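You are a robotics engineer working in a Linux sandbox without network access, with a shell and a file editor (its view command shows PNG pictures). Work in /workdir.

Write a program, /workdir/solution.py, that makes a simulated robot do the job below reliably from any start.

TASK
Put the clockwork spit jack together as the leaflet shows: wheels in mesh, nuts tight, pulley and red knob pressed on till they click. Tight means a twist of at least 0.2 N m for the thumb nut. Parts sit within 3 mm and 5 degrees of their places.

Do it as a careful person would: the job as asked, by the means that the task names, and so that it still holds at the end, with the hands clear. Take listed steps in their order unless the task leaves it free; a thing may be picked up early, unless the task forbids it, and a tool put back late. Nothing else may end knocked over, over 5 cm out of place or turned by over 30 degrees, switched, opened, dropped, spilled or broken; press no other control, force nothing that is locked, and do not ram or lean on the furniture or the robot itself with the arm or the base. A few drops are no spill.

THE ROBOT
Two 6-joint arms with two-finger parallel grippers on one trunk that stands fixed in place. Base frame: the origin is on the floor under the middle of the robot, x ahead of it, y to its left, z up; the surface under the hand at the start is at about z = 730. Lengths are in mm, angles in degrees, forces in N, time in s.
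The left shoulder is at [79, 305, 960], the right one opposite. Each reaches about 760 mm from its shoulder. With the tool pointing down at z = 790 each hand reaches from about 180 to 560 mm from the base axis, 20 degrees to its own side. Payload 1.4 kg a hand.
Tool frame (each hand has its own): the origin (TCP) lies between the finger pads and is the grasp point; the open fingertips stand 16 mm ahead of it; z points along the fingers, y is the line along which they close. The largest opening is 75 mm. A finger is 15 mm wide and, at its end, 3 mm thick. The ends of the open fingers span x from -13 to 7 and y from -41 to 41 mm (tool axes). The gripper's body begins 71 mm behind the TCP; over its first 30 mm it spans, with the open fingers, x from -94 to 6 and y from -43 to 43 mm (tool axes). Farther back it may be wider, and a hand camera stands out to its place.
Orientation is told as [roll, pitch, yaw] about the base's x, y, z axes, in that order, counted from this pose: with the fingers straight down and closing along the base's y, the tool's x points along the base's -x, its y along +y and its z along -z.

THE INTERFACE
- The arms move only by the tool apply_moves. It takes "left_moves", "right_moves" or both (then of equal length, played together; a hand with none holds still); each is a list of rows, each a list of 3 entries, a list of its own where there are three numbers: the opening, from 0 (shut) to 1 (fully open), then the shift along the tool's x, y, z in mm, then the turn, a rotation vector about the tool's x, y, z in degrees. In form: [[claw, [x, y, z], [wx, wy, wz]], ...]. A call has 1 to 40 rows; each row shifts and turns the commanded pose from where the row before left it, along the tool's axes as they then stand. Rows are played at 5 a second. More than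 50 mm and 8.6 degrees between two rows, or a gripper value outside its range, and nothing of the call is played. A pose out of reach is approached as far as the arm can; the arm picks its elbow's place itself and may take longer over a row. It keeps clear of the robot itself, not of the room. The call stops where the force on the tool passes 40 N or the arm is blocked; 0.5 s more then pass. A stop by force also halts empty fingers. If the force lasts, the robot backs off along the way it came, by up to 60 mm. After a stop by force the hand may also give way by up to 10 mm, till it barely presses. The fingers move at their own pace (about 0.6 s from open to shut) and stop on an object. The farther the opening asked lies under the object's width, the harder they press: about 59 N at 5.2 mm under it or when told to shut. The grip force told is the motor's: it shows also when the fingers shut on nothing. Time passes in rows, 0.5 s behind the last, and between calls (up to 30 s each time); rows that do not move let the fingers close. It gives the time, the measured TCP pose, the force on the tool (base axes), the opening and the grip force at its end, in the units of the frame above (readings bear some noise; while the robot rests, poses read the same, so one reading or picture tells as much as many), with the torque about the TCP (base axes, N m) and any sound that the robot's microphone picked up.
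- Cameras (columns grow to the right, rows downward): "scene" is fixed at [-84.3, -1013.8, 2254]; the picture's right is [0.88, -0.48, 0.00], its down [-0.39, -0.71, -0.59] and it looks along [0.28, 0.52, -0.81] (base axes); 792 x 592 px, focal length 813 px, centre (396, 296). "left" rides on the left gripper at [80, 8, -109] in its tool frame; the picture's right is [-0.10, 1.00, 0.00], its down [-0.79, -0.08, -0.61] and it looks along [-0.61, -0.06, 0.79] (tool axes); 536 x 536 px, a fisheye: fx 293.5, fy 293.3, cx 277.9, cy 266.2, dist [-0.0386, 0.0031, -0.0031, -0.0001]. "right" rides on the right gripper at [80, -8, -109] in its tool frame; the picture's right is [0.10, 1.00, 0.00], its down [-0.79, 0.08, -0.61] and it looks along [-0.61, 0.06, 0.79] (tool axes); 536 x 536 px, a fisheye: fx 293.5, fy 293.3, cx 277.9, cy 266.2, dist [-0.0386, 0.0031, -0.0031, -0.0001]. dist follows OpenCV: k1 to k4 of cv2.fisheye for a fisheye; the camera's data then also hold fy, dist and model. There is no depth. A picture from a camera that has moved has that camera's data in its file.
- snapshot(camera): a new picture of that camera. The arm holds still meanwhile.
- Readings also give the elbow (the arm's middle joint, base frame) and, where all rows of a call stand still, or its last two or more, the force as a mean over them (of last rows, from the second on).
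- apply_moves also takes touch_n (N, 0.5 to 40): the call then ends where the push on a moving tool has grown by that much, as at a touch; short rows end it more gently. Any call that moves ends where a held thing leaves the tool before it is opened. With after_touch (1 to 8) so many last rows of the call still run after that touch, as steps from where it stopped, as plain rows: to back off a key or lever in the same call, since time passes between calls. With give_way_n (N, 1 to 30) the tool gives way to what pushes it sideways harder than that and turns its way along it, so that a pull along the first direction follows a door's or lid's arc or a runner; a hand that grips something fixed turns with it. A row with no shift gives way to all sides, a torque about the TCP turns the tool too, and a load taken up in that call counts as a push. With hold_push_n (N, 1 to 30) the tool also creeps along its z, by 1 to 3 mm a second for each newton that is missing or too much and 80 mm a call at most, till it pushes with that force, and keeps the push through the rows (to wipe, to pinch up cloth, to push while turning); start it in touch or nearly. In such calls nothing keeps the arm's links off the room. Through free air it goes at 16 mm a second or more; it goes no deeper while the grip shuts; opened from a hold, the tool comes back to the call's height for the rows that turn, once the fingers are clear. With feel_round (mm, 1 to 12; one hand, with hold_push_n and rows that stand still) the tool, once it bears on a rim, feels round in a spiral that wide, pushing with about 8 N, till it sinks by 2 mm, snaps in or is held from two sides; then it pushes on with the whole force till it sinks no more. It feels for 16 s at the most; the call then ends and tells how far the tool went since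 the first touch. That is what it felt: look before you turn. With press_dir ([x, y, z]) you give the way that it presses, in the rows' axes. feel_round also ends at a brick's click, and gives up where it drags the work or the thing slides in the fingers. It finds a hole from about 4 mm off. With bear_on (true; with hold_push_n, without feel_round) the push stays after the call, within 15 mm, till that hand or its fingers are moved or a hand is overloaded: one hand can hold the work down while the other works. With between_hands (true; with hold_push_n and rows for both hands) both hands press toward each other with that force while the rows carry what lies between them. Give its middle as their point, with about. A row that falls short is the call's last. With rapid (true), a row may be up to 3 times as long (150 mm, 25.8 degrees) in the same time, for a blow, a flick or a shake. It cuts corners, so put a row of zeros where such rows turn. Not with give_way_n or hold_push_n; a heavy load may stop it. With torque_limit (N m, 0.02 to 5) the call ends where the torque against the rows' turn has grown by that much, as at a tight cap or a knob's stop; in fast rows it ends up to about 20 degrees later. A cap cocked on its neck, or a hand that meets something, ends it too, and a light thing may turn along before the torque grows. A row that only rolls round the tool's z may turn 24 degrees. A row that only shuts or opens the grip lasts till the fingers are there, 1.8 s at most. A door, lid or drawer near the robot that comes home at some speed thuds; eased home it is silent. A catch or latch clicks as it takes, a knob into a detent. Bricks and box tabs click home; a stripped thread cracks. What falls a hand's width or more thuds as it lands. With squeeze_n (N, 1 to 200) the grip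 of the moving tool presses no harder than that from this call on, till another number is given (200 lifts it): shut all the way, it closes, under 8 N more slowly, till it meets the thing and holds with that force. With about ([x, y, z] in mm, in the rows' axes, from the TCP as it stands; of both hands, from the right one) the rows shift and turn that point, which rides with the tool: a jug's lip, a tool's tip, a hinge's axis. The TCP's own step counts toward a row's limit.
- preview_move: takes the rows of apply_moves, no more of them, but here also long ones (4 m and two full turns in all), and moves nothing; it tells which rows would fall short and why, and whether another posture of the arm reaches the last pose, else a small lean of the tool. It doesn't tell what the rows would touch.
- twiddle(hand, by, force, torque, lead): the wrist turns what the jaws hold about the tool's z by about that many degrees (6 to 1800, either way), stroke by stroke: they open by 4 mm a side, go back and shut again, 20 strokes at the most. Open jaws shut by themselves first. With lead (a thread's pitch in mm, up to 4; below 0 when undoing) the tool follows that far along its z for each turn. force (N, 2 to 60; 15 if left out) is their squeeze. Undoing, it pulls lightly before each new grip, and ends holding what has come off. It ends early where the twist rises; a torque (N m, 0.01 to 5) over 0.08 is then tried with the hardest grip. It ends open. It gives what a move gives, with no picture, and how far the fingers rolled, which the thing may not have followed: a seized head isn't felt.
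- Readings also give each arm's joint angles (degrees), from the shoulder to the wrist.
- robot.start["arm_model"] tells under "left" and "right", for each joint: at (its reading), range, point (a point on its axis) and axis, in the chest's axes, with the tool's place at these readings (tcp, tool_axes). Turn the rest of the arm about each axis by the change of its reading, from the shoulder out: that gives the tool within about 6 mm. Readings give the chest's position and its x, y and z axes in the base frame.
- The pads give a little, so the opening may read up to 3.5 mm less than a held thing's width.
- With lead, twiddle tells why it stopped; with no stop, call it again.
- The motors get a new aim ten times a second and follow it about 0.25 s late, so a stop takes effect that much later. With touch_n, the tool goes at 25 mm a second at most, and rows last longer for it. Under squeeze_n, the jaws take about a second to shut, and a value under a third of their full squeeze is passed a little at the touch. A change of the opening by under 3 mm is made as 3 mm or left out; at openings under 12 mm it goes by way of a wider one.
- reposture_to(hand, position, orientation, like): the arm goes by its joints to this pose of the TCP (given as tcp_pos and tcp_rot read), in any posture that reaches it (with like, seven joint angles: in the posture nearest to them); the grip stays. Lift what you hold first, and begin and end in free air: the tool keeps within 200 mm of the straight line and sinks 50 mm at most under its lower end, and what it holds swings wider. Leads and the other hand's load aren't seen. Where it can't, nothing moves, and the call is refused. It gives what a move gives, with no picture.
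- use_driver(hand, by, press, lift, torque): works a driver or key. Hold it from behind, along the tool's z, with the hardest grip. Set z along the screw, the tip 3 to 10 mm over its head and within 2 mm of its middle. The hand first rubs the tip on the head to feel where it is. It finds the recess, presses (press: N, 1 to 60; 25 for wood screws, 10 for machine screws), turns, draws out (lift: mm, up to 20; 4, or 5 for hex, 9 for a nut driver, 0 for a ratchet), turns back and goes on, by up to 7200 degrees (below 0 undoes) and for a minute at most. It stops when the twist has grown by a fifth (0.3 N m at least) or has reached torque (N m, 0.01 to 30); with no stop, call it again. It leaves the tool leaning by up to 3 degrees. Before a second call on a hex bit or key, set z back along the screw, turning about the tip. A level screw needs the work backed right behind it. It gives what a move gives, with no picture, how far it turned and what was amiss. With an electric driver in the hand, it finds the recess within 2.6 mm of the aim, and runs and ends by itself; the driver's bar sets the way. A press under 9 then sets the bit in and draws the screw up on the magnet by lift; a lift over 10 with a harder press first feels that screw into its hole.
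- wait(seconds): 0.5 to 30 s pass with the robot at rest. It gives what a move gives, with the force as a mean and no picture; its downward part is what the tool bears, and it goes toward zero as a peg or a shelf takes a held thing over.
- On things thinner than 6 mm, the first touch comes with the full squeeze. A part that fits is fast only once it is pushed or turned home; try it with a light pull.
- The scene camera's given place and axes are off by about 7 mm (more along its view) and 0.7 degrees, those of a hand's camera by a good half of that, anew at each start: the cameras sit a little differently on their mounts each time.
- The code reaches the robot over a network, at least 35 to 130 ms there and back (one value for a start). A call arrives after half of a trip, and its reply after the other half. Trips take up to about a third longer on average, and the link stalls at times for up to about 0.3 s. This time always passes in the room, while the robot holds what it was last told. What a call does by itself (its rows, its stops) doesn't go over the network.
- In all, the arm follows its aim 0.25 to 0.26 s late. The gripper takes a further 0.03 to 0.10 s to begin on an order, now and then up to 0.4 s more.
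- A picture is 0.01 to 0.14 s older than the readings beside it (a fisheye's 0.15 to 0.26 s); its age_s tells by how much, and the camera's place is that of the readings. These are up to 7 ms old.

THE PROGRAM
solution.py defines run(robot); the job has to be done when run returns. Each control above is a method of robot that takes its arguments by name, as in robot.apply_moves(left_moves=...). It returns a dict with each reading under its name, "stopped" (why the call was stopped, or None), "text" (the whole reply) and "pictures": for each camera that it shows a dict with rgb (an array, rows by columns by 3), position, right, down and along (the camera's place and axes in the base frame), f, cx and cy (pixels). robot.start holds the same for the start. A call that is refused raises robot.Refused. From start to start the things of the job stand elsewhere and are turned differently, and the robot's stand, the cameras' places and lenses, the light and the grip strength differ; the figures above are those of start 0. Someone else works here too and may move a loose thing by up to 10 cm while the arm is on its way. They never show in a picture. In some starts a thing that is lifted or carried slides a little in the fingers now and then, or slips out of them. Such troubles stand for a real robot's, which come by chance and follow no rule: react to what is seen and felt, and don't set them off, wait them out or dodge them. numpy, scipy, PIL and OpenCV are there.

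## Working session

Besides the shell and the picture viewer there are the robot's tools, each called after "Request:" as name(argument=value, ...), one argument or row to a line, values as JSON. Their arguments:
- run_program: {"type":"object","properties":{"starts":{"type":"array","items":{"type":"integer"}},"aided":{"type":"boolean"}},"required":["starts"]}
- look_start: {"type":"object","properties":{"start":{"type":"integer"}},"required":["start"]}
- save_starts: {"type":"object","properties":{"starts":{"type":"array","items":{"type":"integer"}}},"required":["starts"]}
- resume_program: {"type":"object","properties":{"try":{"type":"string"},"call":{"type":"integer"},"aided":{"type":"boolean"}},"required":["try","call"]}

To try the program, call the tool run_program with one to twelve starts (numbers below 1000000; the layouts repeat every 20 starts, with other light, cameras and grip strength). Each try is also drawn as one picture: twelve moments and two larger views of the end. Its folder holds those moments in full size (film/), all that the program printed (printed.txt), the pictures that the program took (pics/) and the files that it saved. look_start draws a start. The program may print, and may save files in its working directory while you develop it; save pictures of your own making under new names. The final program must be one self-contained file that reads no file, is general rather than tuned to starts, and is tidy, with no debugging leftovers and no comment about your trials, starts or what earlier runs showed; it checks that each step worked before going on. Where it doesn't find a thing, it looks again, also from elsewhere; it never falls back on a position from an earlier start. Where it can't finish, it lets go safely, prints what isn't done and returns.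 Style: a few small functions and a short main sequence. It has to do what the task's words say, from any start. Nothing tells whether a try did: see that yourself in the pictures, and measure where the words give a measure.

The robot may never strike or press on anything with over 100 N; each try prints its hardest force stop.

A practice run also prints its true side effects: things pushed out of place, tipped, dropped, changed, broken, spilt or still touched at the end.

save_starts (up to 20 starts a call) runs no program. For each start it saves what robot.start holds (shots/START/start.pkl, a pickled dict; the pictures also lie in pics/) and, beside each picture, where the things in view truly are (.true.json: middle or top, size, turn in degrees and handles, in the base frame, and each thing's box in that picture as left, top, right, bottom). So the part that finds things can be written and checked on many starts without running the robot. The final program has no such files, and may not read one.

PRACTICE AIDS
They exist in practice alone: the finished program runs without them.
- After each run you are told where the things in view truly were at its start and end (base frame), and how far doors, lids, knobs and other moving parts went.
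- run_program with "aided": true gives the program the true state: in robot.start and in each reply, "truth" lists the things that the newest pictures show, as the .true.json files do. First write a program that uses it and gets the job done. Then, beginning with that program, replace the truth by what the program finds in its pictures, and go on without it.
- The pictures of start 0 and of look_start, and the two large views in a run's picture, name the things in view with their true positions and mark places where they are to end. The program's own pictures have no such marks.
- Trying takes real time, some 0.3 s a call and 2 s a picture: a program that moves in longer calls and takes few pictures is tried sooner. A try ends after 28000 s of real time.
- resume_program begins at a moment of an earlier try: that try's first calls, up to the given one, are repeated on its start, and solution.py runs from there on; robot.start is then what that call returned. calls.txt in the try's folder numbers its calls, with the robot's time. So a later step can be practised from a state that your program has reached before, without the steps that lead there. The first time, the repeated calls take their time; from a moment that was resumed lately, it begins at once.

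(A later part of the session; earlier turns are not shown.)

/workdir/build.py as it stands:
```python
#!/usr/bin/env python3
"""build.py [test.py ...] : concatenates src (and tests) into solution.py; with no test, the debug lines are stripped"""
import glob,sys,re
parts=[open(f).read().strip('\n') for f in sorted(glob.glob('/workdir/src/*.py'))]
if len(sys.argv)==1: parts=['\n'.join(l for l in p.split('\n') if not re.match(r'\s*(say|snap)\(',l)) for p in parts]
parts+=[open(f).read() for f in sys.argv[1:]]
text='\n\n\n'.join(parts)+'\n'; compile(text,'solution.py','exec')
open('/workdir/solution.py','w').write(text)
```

```bash
cd /workdir; cat v/o0.txt; grep -E "##|!!" runs/029_start13/log.txt | grep -v -E "## (slide|found|at )" | cut -c1-200 | head -230
```

```text
0 84s 16 [] barr 261 whee 171 bell 231 key 183 pull 154 pill 129 pill 136 fly 121 nut 119 nut 100 nut 104 pawl 89 whee 63 pill 37 ratc 47 knob 55
1 52s 16 [] bell 198 barr 271 key 154 whee 90 pill 132 pull 132 nut 110 fly 81 nut 99 pill 68 whee 65 nut 71 pawl 69 pill 39 ratc 41 knob 70
2 66s 16 [] barr 241 bell 218 fly 129 whee 146 key 138 pill 116 whee 88 nut 99 nut 77 pill 93 pill 56 nut 54 pull 52(d-1 T32/?) pawl 31 ratc 24(d1 T5/0) knob 37
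3 61s 17 [] barr 264 bell 205 pill 136 fly 125 whee 107 pill 131 whee 85 nut 97 key 101 nut 78 nut 50(d2 T175/180) pawl 50 pull 50(d-1 T40/?) pill 50 knob 47 ratc 18
5 83s 19 [] barr 220 bell 182 fly 129 whee 84 whee 77 pill 84 pill 101 pill 93 nut 82 nut 64 pawl 71 key 64 ratc 36 knob 50 pull 24 nut 22(d2 T85/90)
19 75s 16 [] barr 285 bell 185 fly 146 whee 133 whee 115 pill 143 key 126 pill 138 nut 103 nut 82 pawl 70 pill 74 pull 52 nut 49 knob 66 ratc 27
[89] ## ===== bring_frame clock 279.1 cpu 73 MB 320 20:40
[89] ## plan frame 0 cost 1.5 0.2 1
[92] ## approach frame left 1964 [ 0.3  0.  -0.1 -0.   0.1  0. ] 6 [-15.    8.2  49.6] [ 0.3  0.1 -0.9]
[102] ## in hand (1073, array([ 1.3,  0.1,  0.4, -0.3, -0. , -0.1])) (894, array([ 1.3,  0.1,  0.4, -0.3, -0. , -0.1]))
[102] ## next False 0.2 0
[102] ## next False 0.2 0
[105] ## in hand (1302, array([ 0. ,  0. , -0.1, -0. , -0. , -0. ])) (401, array([-4.5, -0.1, -2.7,  0.7, -9.3, -1.6]))
[108] ## down [ 7.6 -7.3  3.1  0.  -0.1 -0.2] [-2.8  1.7 -9.3]
[112] ## jack 0.63 [-1.3  0.9  1.7 -0.  -0.1 -0.1]
[112] ## ===== s0 clock 354.0 cpu 77 MB 333 20:41
[112] ## plan spring barrel 0 cost 1.1 0.8 1
[114] ## approach spring barrel left 236 [-1.5  0.1 -0.1  0.1  0.  -0. ] 16 [-1.2  0.  51.4] [ 0.2  0.  -1. ]
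[119] ## in hand (175, array([ 0.3,  0. ,  0. , -0.1,  0.2,  0.3])) (149, array([ 0.3,  0. , -0. , -0.1,  0.1,  0.3]))
[119] ## next True 0.8 0
[119] ## next True 0.8 0
[121] ## in hand (71, array([-0.3,  0.1, -0.1, -0.2, -0.3, -0. ])) (58, array([-0.6,  0.1,  0.2, -0.2, -0.5,  0.1]))
[121] ## jack 0.63 [ 1.7  0.2  2.  -0.1 -0.   0.2]
[124] ## tap [0. 0.] 0.0 [ 0.2 -0.3 -7.3] [ 1.8 -0.5 -2.6] 93.17
[130] ## end [-0.2  0.7 -0.1  0.3  0.4  0.1]
[134] ## seated spring barrel 0.31 [-0.7 -0.1  1.7 -0.2 -0.1 -1. ]
[134] ## ===== s1 clock 393.5 cpu 78 MB 341 20:41
[134] ## plan large wheel 0 cost 1.2 0.5 1
[136] ## approach large wheel left 108 [-0.4 -0.4  0.1 -0.   0.  -0. ] 15.6 [-1.3  0.  51.9] [ 0.2  0.  -1. ]
[144] ## in hand (100, array([ 0.3,  0. , -0.8, -0.2,  0.2,  0.1])) (87, array([ 0.6,  0.1, -1.1, -0.2,  0.2,  0.1]))
[144] ## next True 0.5 0
[144] ## next True 0.5 0
[146] ## in hand (59, array([ 0.3,  0.2, -0.2, -0.2,  0.1,  0.2])) (53, array([ 0.5,  0.3, -0.4, -0.4,  0.2,  0. ]))
[146] ## jack 0.58 [-1.6  0.3  1.   0.2  0.  -0. ]
[151] ## tap [0. 0.] -0.0 [-0.1 -0.7 -8.8] [ 0.4 -0.2  0.1] 864.91
[155] ## end [-0.5 -0.5 -0.1  0.3  0.  -7.7]
[159] ## seated large wheel 0.36 [ 0.6  0.1  1.8  0.1  0.2 -0.9]
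[159] ## ===== s2 clock 435.4 cpu 79 MB 346 20:42
[159] ## plan small wheel 0 cost 1.3 1.0 1
[161] ## approach small wheel left 96 [-1.8  0.1 -0.2  0.  -0.   0. ] 15.6 [-1.6  0.  58.4] [ 0.3  0.  -0.9]
[167] ## in hand (74, array([-0.4, -0. ,  0.5, -0.1,  0.1,  0.1])) (63, array([-0.6, -0. ,  1. , -0.1,  0.2,  0.2]))
[167] ## next True 1.0 0
[167] ## next True 1.0 0
[170] ## in hand (16, array([-0.1, -0.2,  0.3,  0.1,  0.2, -0.1])) (8, array([-16. ,   0.3,   7.2,  -0.2, -16.6,  -0. ]))
[170] ## jack 0.51 [ 0.5 -0.8  1.  -0.1 -0.1  0. ]
[175] ## tap [0. 0.] 0.0 [-0.6 -0.3 -9.1] [0.3 0.5 0.9] 1480.14
[178] ## end [-1.  -0.5  0.3  0.  -0.   0. ]
[182] ## seated small wheel 0.34 [-0.6 -0.1  2.  -0.3  0.2 -0.2]
[182] ## ===== s3 clock 474.4 cpu 81 MB 351 20:42
[182] ## plan fly 0 cost 1.3 0.5 1
[184] ## approach fly left 140 [ 0.4  0.1 -0.  -0.   0.  -1.4] 42.4 [-0.  -1.3 50.8] [ 0.   0.2 -1. ]
[189] ## in hand (174, array([ 0.4,  0.1, -0.1, -0.1,  0. , -0.1])) (143, array([ 0.5,  0.1, -0.3, -0.1, -0.1, -0.1]))
[189] ## next True 0.6 0
[189] ## next True 0.6 0
[191] ## in hand (43, array([-0.1,  0.4, -0. , -0.5,  0. , -0.1])) (37, array([-0.7,  0.2,  2.4, -0.5,  1.8, -0.1]))
[191] ## jack 0.61 [-0.3  0.6  1.3  0.1 -0.   0.1]
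[195] ## tap [0. 0.] 0.0 [-0.7 -0.8 -8.9] [-1.4  0.8  0.2] 902.64
[198] ## end [-0.4 -0.  -0.9 -0.1 -0.1 -0.1]
[202] ## seated fly 0.24 [-0.5 -0.7  0.3 -0.  -0.1 -1.6]
[202] ## ===== s4 clock 508.0 cpu 82 MB 351 20:43
[202] ## plan pillar 0 cost 1.1 0.7 1
[204] ## approach pillar left 141 [-0.8 -0.  -0.1 -0.   0.  -0. ] 15.6 [-1.2  0.  48.9] [ 0.2  0.  -1. ]
[209] ## in hand (83, array([-0.8, -0. , -0.2, -0.3, -0. ,  0.1])) (67, array([-0.2,  0.1, -1.8, -0.4, -0.8,  0.1]))
[209] ## next True 0.7 0
[209] ## next True 0.7 0
[211] ## in hand (51, array([ 0.1, -0.2, -0. ,  0.1,  0.1, -0. ])) (39, array([-4.6, -0.6,  3.6,  0.4, -2. ,  0. ]))
[211] ## jack 0.58 [ 0.7  0.2  1.8  0.1 -0.2 -0.1]
[216] ## tap [0. 0.] -0.0 [-0.4 -1.1 -9.8] [-0.6  1.3  0.2] 2589.32
[221] ## end [-0.4 -0.6 -1.6  0.1  0.4 -0. ]
[225] ## seated pillar 0.31 [ 0.5 -3.  -0.2 -0.2 -0.3 -0.3]
[225] ## ===== s5 clock 541.2 cpu 84 MB 351 20:43
[225] ## plan pillar 0 cost 1.1 0.8 1
[227] ## approach pillar left 95 [-0.6 -0.4  0.  -0.   0.   0. ] 15.6 [-1.2  0.  48.9] [ 0.2  0.  -1. ]
[232] ## in hand (70, array([ 0.1, -0.1,  0.3,  0. , -0.1,  0. ])) (66, array([-0.1, -0.1,  0.8, -0. ,  0.2,  0. ]))
[232] ## next True 0.8 0
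[232] ## next True 0.8 0
[235] ## in hand (17, array([-0.3, -0. , -0.1,  0. , -0.2,  0. ])) (16, array([-0.1, -0.1, -0.6,  0.1, -0.5, -0. ]))
[235] ## jack 0.49 [ 0.1 -0.7  2.9 -0.1 -0.1  0.1]
[239] ## tap [0. 0.] 0.0 [-3.   2.3 -0.8] [-0.1 -0.2 10. ] 0.0
[243] ## tap [ 0.  -0.5] -0.6 [ -0.5   0.2 -10.4] [-0.1 -0.1  0. ] 19274.73
[248] ## end [-0.5 -0.2 -0.9  0.1 -0.4 -0.1]
[252] ## seated pillar 0.32 [-0.6 -2.2  0.2 -0.3  0.  -0.2]
[252] ## ===== s6 clock 584.3 cpu 85 MB 351 20:43
[252] ## plan pillar 0 cost 1.1 0.8 1
[255] ## approach pillar left 104 [-0.2 -0.5 -0.1  0.  -0.   0. ] 15.6 [-1.2  0.  48.9] [ 0.2  0.  -1. ]
[260] ## in hand (59, array([ 0. , -0.2,  0.4,  0.2,  0. , -0.1])) (50, array([ 0.2, -0.1,  0. ,  0.1, -0.1,  0. ]))
[260] ## next True 0.8 0
[260] ## next True 0.8 0
[262] ## in hand (42, array([-0.1, -0.2,  0.2, -0. , -0.2, -0. ])) (32, array([-0.7, -0.2,  1.6,  0.1,  0.4,  0. ]))
[262] ## jack 0.64 [-0.6  0.4  1.1  0.1  0.1 -0.1]
[266] ## tap [0. 0.] -0.0 [ 1.7 -1.9 -1. ] [0.8 0.  5.4] 0.0
[270] ## tap [0. 0.] -0.8 [-2.9  3.8 -1.1] [-0.4  1.5  5.8] 0.0
[274] ## tap [0. 0.] -0.9 [-3.3  4.  -1.2] [-1.5  2.1  4.9] 0.0
[279] ## tap [0. 0.] -1.0 [ -0.5  -1.5 -10.4] [ 0.3 -0.9 -0.5] 12580.4
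[284] ## end [-0.9 -0.2 -1.2 -0.1 -0.  -0. ]
[288] ## seated pillar 0.42 [-0.5 -1.   1.   0.1 -0.1 -0.7]
[288] ## ===== s7 clock 638.7 cpu 87 MB 351 20:44
[288] ## plan bridge 0 cost 1.9 0.4 1
[292] ## approach bridge right 823 [ 1.1 -2.2  0.6  0.1  0.   0.1] 9.6 [45.5 -0.9 23.9] [-0.1  0.1 -1. ]
[297] ## in hand (452, array([ 0.1, -0.1,  0.4,  0.3,  0.3,  0.3])) (375, array([ 0.1, -0.1,  0.3,  0.3,  0.4,  0.3]))
[297] ## next True 0.5 0
[297] ## next True 0.5 0
[300] ## in hand (335, array([-0.7,  0.2,  0.4,  0.1, -0.1, -0.1])) (272, array([-0.8,  0.2,  0.5,  0.1, -0.2, -0.1]))
[300] ## jack 0.53 [-1.3  0.3  1.4  0.   0.3 -0.2]
[305] ## tap [0. 0.] 0.0 [-0.1 -0.1 -8.9] [-0.7  0.7 -3.9] 1380.07
[306] ## end [ 0.9  1.1  1.8  0.5 -0.3  0. ]
[310] ## seated bridge 0.53 [ 0.  -0.   3.9  1.   0.1 -0.2]
[310] ## ===== s8 clock 685.8 cpu 88 MB 351 20:44
[310] ## plan thumb nut 0 cost 1.4 0.7 1
[313] ## approach thumb nut left 75 [-1.3  0.3 -0.2  0.   0.  -0. ] 25.2 [-1.3  0.  19.9] [ 0.2  0.  -1. ]
[320] ## in hand (73, array([-0.6, -0.1,  0.1,  0. ,  2. ,  0.1])) (81, array([ 1. , -0.1, -1.6,  0. ,  4.8,  0. ]))
[320] ## next True 1.4 0
[320] ## next True 1.4 0
[322] ## in hand (63, array([ 0.1, -0.1,  0. , -0.1,  0.1,  0.1])) (50, array([-1.8, -0.3,  2.4,  0. , -0.8,  0.1]))
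[322] ## jack 0.39 [ 1.1 -0.3  3.8  0.3 -0.  -0.1]
[327] ## tap [0. 0.] 0.0 [-1.2 -0.8 -7.4] [ 0.4 -0.6  6.4] 17.35
[327] ## end [-1.2 -0.8  3.9  0.4  0.1  0.2]
[331] ## seated thumb nut 0.51 [ 0.9 -0.7  0.3 -0.   0.1 -0.1]
[333] ## jack 0.58 [-1.  -0.   1.7  0.5  0.   0.2]
[343] ## stroke 0 240 None [2.7 1.2 1.6] [ 0.6 -1.7  0.9] 0.04
[350] ## stroke 240 240 None [1.8 0.5 0.5] [ 1.4 -1.3  1. ] 0.21
[357] ## stroke 480 240 None [ 1.3 -0.1  0.3] [ 0.5 -1.3  3.3] 0.09
[364] ## stroke 720 240 None [-4.1 -3.4  0.8] [-0.9 -2.5  1.5] 0.13
[369] ## stroke 960 240 None [-2.2 -2.4  1.4] [-1.4 -2.   3.2] 0.04
[376] l 32 {'torque_limit': 0.15} [324.0, 125.5, 828.2] F [1.9, -0.4, 2.6] M [-0.01, -0.17, -0.03] w 24.7 21.7 !! stopped in row 3 (left hand): the torque grew by the amount asked; the commanded pose 
[376] ## stroke 1200 16 stopped in row 3 (left hand): the torque grew by the amount asked; the commanded pose is now the measured one [ 1.5 -0.5  1.3] [ 1.9 -0.4  2.6] -0.03
[393] ## tighten [0.13, 0.34, 0.29, 0.33, 0.33, 0.29, 0.29, 0.3, 0.31, 0.33, 0.5]
[396] ## ===== s9 clock 862.5 cpu 91 MB 380 20:46
[406] ## inspect thumb nut 63 ((0.4072968485447367, 0.4370217715094416), 29)
[406] ## plan thumb nut 29 cost 2.0 1.5 1
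[411] ## approach thumb nut left 43 [ 0.5  1.7 -0.9  5.6  2.2  3.1] 25.2 [ 2.   0.  20.5] [ 0.  0. -1.]
[423] ## in hand (33, array([ 1.2,  0.1,  0.2,  0. ,  0.8, -0. ])) (27, array([ 1.3,  0. ,  0.4, -0. ,  1.9,  0. ]))
[423] ## next True 1.2 0
[423] ## next True 1.2 0
[426] ## in hand (61, array([ 0.3, -0.1, -0.4,  0. ,  1.5, -0. ])) (56, array([ 1.6,  0.1, -1.8,  0. ,  3.6,  0.1]))
[426] ## jack 0.44 [-0.5 -0.3  4.2  0.2  0.3  0.1]
[431] ## tap [0. 0.] 0.0 [  1.4  -0.7 -10.1] [1.2 1.4 4.5] 410.46
[431] ## end [ 1.4 -0.7  1.2  0.1 -0.   0. ]
[435] ## seated thumb nut 0.29 [ 1.4  0.   0.7 -0.1 -0.1  0.3]
[437] ## jack 0.41 [-0.2  0.8  5.6  0.4  0.1  0.1]
[446] ## stroke 0 176 None [ 2.2 -3.1  1.2] [ 2.6 -1.9  1. ] 0.05
[452] ## stroke 176 176 None [ 1.5 -2.4 -1.3] [ 0.8 -0.6  0.8] 0.07
[458] ## stroke 352 176 None [ 1.6 -0.7 -0.8] [ 1.9  1.9 -1.6] 0.09
[464] l 23 {'torque_limit': 0.15} [260.5, 125.1, 827.6] F [0.7, 0.7, -0.4] M [-0.05, -0.01, -0.06] w 0.5 0.0 !! stopped in row 12 (left hand): the held thing left the tool; the commanded pose is now t
[464] ## stroke 528 72 stopped in row 12 (left hand): the held thing left the tool; the commanded pose is now the measured one [21.   2.   0.2] [ 0.7  0.7 -0.4] -0.05
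[477] ## tighten [0.35, 0.3, 0.33, 0.33, 0.34, 0.32, 0.43]
[480] ## ===== s10 clock 1038.4 cpu 95 MB 380 20:48
[490] ## inspect thumb nut 69 ((3.3861783500235765, 3.8039363532597137), 33)
[490] ## plan thumb nut 33 cost 1.6 1.8 1
[493] ## approach thumb nut right 54 [ 2.5 -1.2 -0.5  2.6  1.7  1.6] 25.2 [-1.  0. 19.] [ 0.  0. -1.]
[500] ## in hand (16, array([ 0.6,  0.2,  0.3, -0. ,  2. , -0.1])) (20, array([ 1.3,  0.2, -0.1, -0. ,  4.2,  0. ]))
[500] ## next True 1.7 0
[500] ## next True 1.7 0
[503] ## in hand (25, array([0. , 0.1, 0. , 0. , 0.2, 0. ])) (21, array([ 0.3,  0.1, -0.3,  0. ,  0.5,  0. ]))
[503] ## jack 0.45 [ 1.4 -2.1  6.5  0.2 -0.1 -0.3]
[508] ## tap [0. 0.] 0.0 [ 0.7  2.2 -8.2] [0.4 0.  1.2] 52.88
[508] ## end [ 0.7  2.2  3.1  0.4 -0.3  0.1]
[512] ## seated thumb nut 0.37 [ 0.4  1.3 -0.3  0.  -0.   0.5]
[516] ## jack 0.59 [-0.4  1.4  0.7  0.2  0.2  0.5]
[521] ## stroke 0 208 None [0.7 0.3 0.1] [-0.3 -3.   0. ] 0.08
[526] ## stroke 208 208 None [ 0.3  0.2 -0.4] [-0.1 -2.3  0.4] 0.05
[531] ## stroke 416 208 None [ 0.2  0.2 -0.5] [-0.4 -1.6  1. ] 0.07
[536] ## stroke 624 208 None [ 0.9  0.2 -0.6] [ 0.4 -2.1 -0.2] 0.04
[541] ## stroke 832 208 None [ 0.9  0.1 -0. ] [ 0.5 -2.1  0.1] 0.04
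[546] ## stroke 1040 208 None [ 0.8  0.1 -0.7] [-0.3 -1.9  0.2] 0.06
[551] ## stroke 1248 208 None [ 0.8  0.1 -1.9] [ 0.  -3.   1.1] 0.05
[556] ## stroke 1456 208 None [ 1.6  0.4 -0.5] [ 0.  -3.4 -0.9] 0.05
[561] ## stroke 1664 208 None [ 1.5  0.4 -0.7] [ 1.8 -4.8 -0.2] 0.07
[566] ## stroke 1872 200 None [ 1.   0.4 -0.6] [ 0.7 -2.  -0.3] 0.08
[571] l 27 {'torque_limit': 0.15} [276.8, -58.7, 824.0] F [-1.2, 0.5, -0.3] M [0.04, 0.05, -0.05] w 24.5 21.4 !! stopped in row 15 (left hand): the torque grew by the amount asked; the commanded pose 
[571] ## stroke 2072 96 stopped in row 15 (left hand): the torque grew by the amount asked; the commanded pose is now the measured one [ 0.3 -1.5 -0.6] [-1.2  0.5 -0.3] -0.05
[583] ## tighten [0.26, 0.23, 0.27, 0.38, 0.38, 0.51]
[586] ## ===== s11 clock 1337.5 cpu 101 MB 380 20:51
[586] ## plan ratchet 0 cost 2.1 1.1 1
[589] ## approach ratchet left 49 [-1.  -0.3 -0.2  0.   0.  -0.8] 31.6 [-1.3  0.  18.9] [ 0.2  0.  -1. ]
[598] ## in hand (44, array([ 0. , -0.1,  0.5, -0. ,  0.9, -0.1])) (36, array([-1.6, -0.3,  2.9,  0.2,  0.3, -0.4]))
[598] ## next True 2.8 0
[598] ## next True 2.8 0
[601] ## in hand (18, array([-0.1, -0. ,  0.3, -0.1,  0.4, -0.3])) (21, array([ -8.2,  -0.1,  10. ,   0. , -34.6,  -0.1]))
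[601] ## jack 0.44 [ 1.2 -0.1  3.1  0.7 -0.2 -0.1]
[607] ## tap [0. 0.] 0.0 [ 0.1  0.2 -8.8] [ 1.5 -1.3 -0.1] 412.54
[620] ## TROUBLE the ratchet doesn't go home
[621] ## next False 0.6 0
[624] ## in hand (29, array([ 0.2, -0.4, -0.5,  0.3, -0.5, -0.3])) (19, array([ 0.3, -0.3, -1.3,  0.2, -3. , -0.2]))
[627] ## down [-1.3 -0.5 -2.4 -0.4  0.3  0.2] [ 1.  -0.1  3.6]
[638] ## inspect ratchet 34 ((3.032999164300147, 29.99185426364507), 0)
[638] ## plan ratchet 0 cost 2.1 1.1 1
[640] ## approach ratchet left 40 [ 3.  -0.   0.   0.   0.  -0.3] 31.6 [-1.2 -0.7 18.9] [ 0.2  0.1 -1. ]
[646] ## in hand (15, array([ 0.3, -0.2,  0.2,  0. ,  0.1,  0.1])) (19, array([ -4.7,  -0.4,   5.6,   0.1, -31.2,  -0. ]))
[646] ## next True 8.3 0
[646] ## next True 8.3 0
[648] ## in hand (12, array([-0.4,  0.1,  0.1,  0.1, -0.4, -0.3])) (10, array([-0.8, -0.1,  0.4,  0.1, -3. , -0.2]))
[648] ## jack 0.58 [-2.4  0.5  3.3  0.4  0.3  0.1]
[653] ## tap [0. 0.] 0.0 [ 0.1  0.  -7.3] [0.8 0.4 3.3] 38.08
[667] ## TROUBLE the ratchet doesn't go home
[668] ## next False 0.6 0
[670] ## in hand (26, array([ 0. , -0.1,  0. ,  0.1, -0.5,  0.1])) (17, array([ -3.1,  -0.1,   1.9,   0.1, -14.9,  -0.3]))
[672] ## down [-0.5 -0.6  0.7 -0.4  0.4  0.2] [-0.4  0.   4.3]
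[683] ## inspect ratchet 30 ((2.0439878566934504, 28.743643009663543), 0)
[683] ## plan ratchet 0 cost 2.0 1.1 1
[685] ## approach ratchet left 28 [ 2.2  0.3 -0.  -0.   0.  -1.2] 31.6 [-1.2 -0.7 18.9] [ 0.2  0.1 -1. ]
[691] ## in hand (16, array([-0.1, -0.2,  0.3, -0. ,  0.3,  0.6])) (14, array([ -5.5,  -0.4,   5.5,   0.2, -35.4,   0.2]))
[691] ## next True 2.0 0
[691] ## next True 2.0 0
[693] ## in hand (21, array([-0.1,  0.1,  0.2, -0.1,  0. ,  0.2])) (19, array([-1.3, -0.1,  1.9, -0. , -1. , -0.1]))
[693] ## jack 0.47 [ 1.3  0.3  2.9  1.   0.2 -0.1]
[696] ## tap [0. 0.] 0.0 [ 0.5 -0.9 -3.9] [-0.4  0.   8. ] 0.11
[701] ## tap [ 1.  -1.5] -2.7 [ 0.2 -0.6 -4.6] [-0.6 -0.6  8.3] 0.14
[705] ## tap [ 1. -2.] -3.2 [ 1.3 -4.1 -3.6] [-0.5  0.   7.3] 0.0
[709] ## tap [ 1.5 -2. ] -3.9 [ 0.4 -0.6 -4.3] [-1.   2.2  6.2] 0.0
[713] ## tap [ 1.5 -2.5] -4.0 [ 1.8 -1.6 -3.6] [0.1 0.3 7.9] 0.0
[717] ## tap [ 0.5 -2.5] -3.9 [-0.3 -2.5 -3.6] [-1.6  0.3  8.2] 0.0
[720] ## tap [ 2.  -2.5] -3.9 [ 1.3 -2.  -3.6] [0.5 1.3 7.2] 0.0
[723] ## tap [ 2.5 -3. ] -3.8 [ 2.5 -3.2 -3.5] [1.  0.  8.6] 0.0
[727] ## tap [ 2.5 -0.5] -3.8 [ 1.3  0.9 -3.4] [0.1 0.8 6.7] 0.0
[731] ## tap [ 3. -1.] -3.7 [ 1.8  0.5 -3.6] [-0.2  0.4  6.4] 0.0
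[735] ## tap [-1. -1.] -3.7 [ 0.8 -3.1 -3.4] [ 0.7 -0.2  5.4] 0.0
[739] ## tap [-1. -1.] -3.7 [-3.3  1.2 -3.4] [-0.5  0.5  7.3] 0.0
[743] ## tap [-1. -1.] -3.6 [-0.6 -1.6 -3.6] [ 0.  -0.3  7.4] 0.0
[746] ## tap [ 3.  -1.5] -3.6 [ 4.  -2.  -3.4] [-1.2 -0.8  6.8] 0.0
[749] ## tap [-1.  0.] -3.6 [ 0.2 -0.4 -4.1] [-0.7  0.   5.9] 0.0
[753] ## tap [ 3. -1.] -3.6 [ 3.8 -0.7 -3.6] [0.2 0.6 7.9] 0.0
[757] ## tap [-1.   0.5] -3.6 [-0.6 -0.4 -3.7] [-0.3 -0.3  8.5] 0.0
[761] ## tap [-0.5 -4. ] -3.6 [-1.  -4.2 -3.5] [-1.6  1.2  6.8] 0.0
[764] ## tap [ 2.5 -1. ] -3.6 [ 2.3 -0.5 -3.6] [-0.5  1.6  6.1] 0.0
[768] ## tap [-1.  1.] -3.6 [-0.8 -1.1 -3.5] [-0.6 -0.8  6.2] 0.0
[771] ## tap [-1.  1.] -3.6 [ 0.1 -0.6 -4.2] [-0.4  0.5  5.9] 0.0
[775] ## tap [ 2.5 -5. ] -3.6 [ 3.5 -5.6 -3.7] [ 0.1 -0.3  5.3] 0.0
[779] ## tap [-1.  1.] -3.6 [ 0.3 -0.  -3.5] [-0.3  0.2  6.9] 0.0
[782] ## tap [-1.  1.] -3.6 [-0.   0.8 -3.6] [ 0.6 -1.4  8.6] 0.0
[786] ## tap [ 3.  -3.5] -3.6 [ 0.7 -1.6 -3.8] [-0.4  0.8  6.2] 0.0
[790] ## tap [ 1. -6.] -3.6 [ 0.8 -5.  -3.9] [-0.7  2.2  6.8] 0.0
[794] ## tap [ 3.  -3.5] -3.6 [ 0.6 -3.4 -3.6] [-0.6 -1.3  9.5] 0.0
[797] ## tap [ 3.  -3.5] -3.6 [ 2.3 -3.3 -3.6] [0.7 0.2 6.7] 0.0
[797] ## TROUBLE the ratchet doesn't find its peg
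[798] ## next False 1.8 0
```

View /workdir/runs/029_start13/film.png

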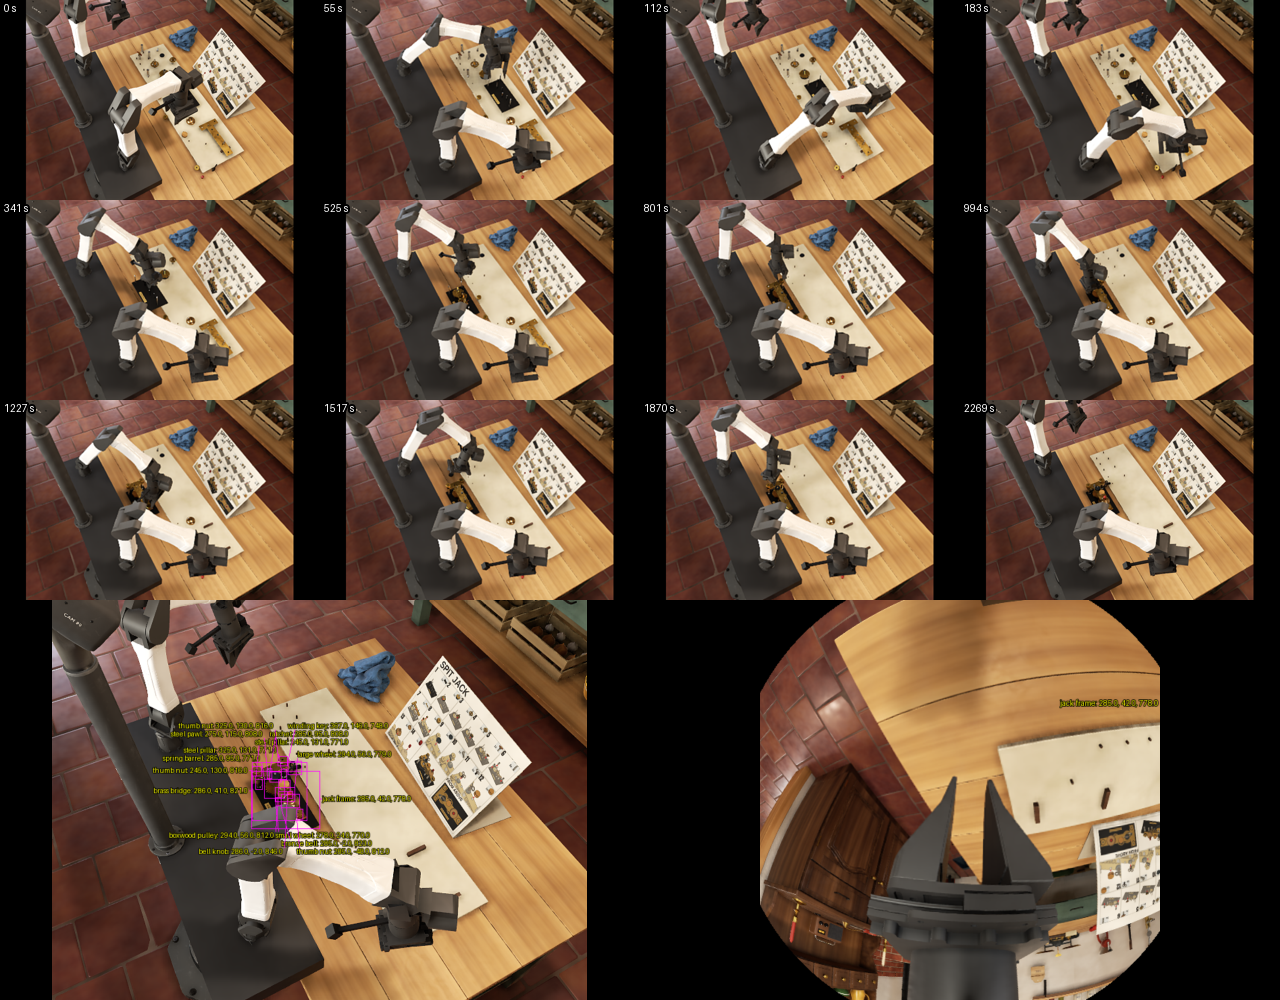

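```bash
cd /workdir; wc -l src/*.py t/common.py build.py dev.py
```

```text
    12 src/05_head.py
    99 src/10_geometry.py
   122 src/20_shapes.py
    68 src/25_models.py
    76 src/27_kinds.py
   108 src/30_views.py
   195 src/40_arm.py
    27 src/50_fit.py
    98 src/55_calib.py
   157 src/57_find.py
   175 src/60_bench.py
   165 src/62_look.py
    95 src/65_plan.py
   125 src/70_handle.py
   173 src/75_seat.py
    71 src/80_main.py
    11 src/90_run.py
    59 t/common.py
     8 build.py
   156 dev.py
  2000 total
```

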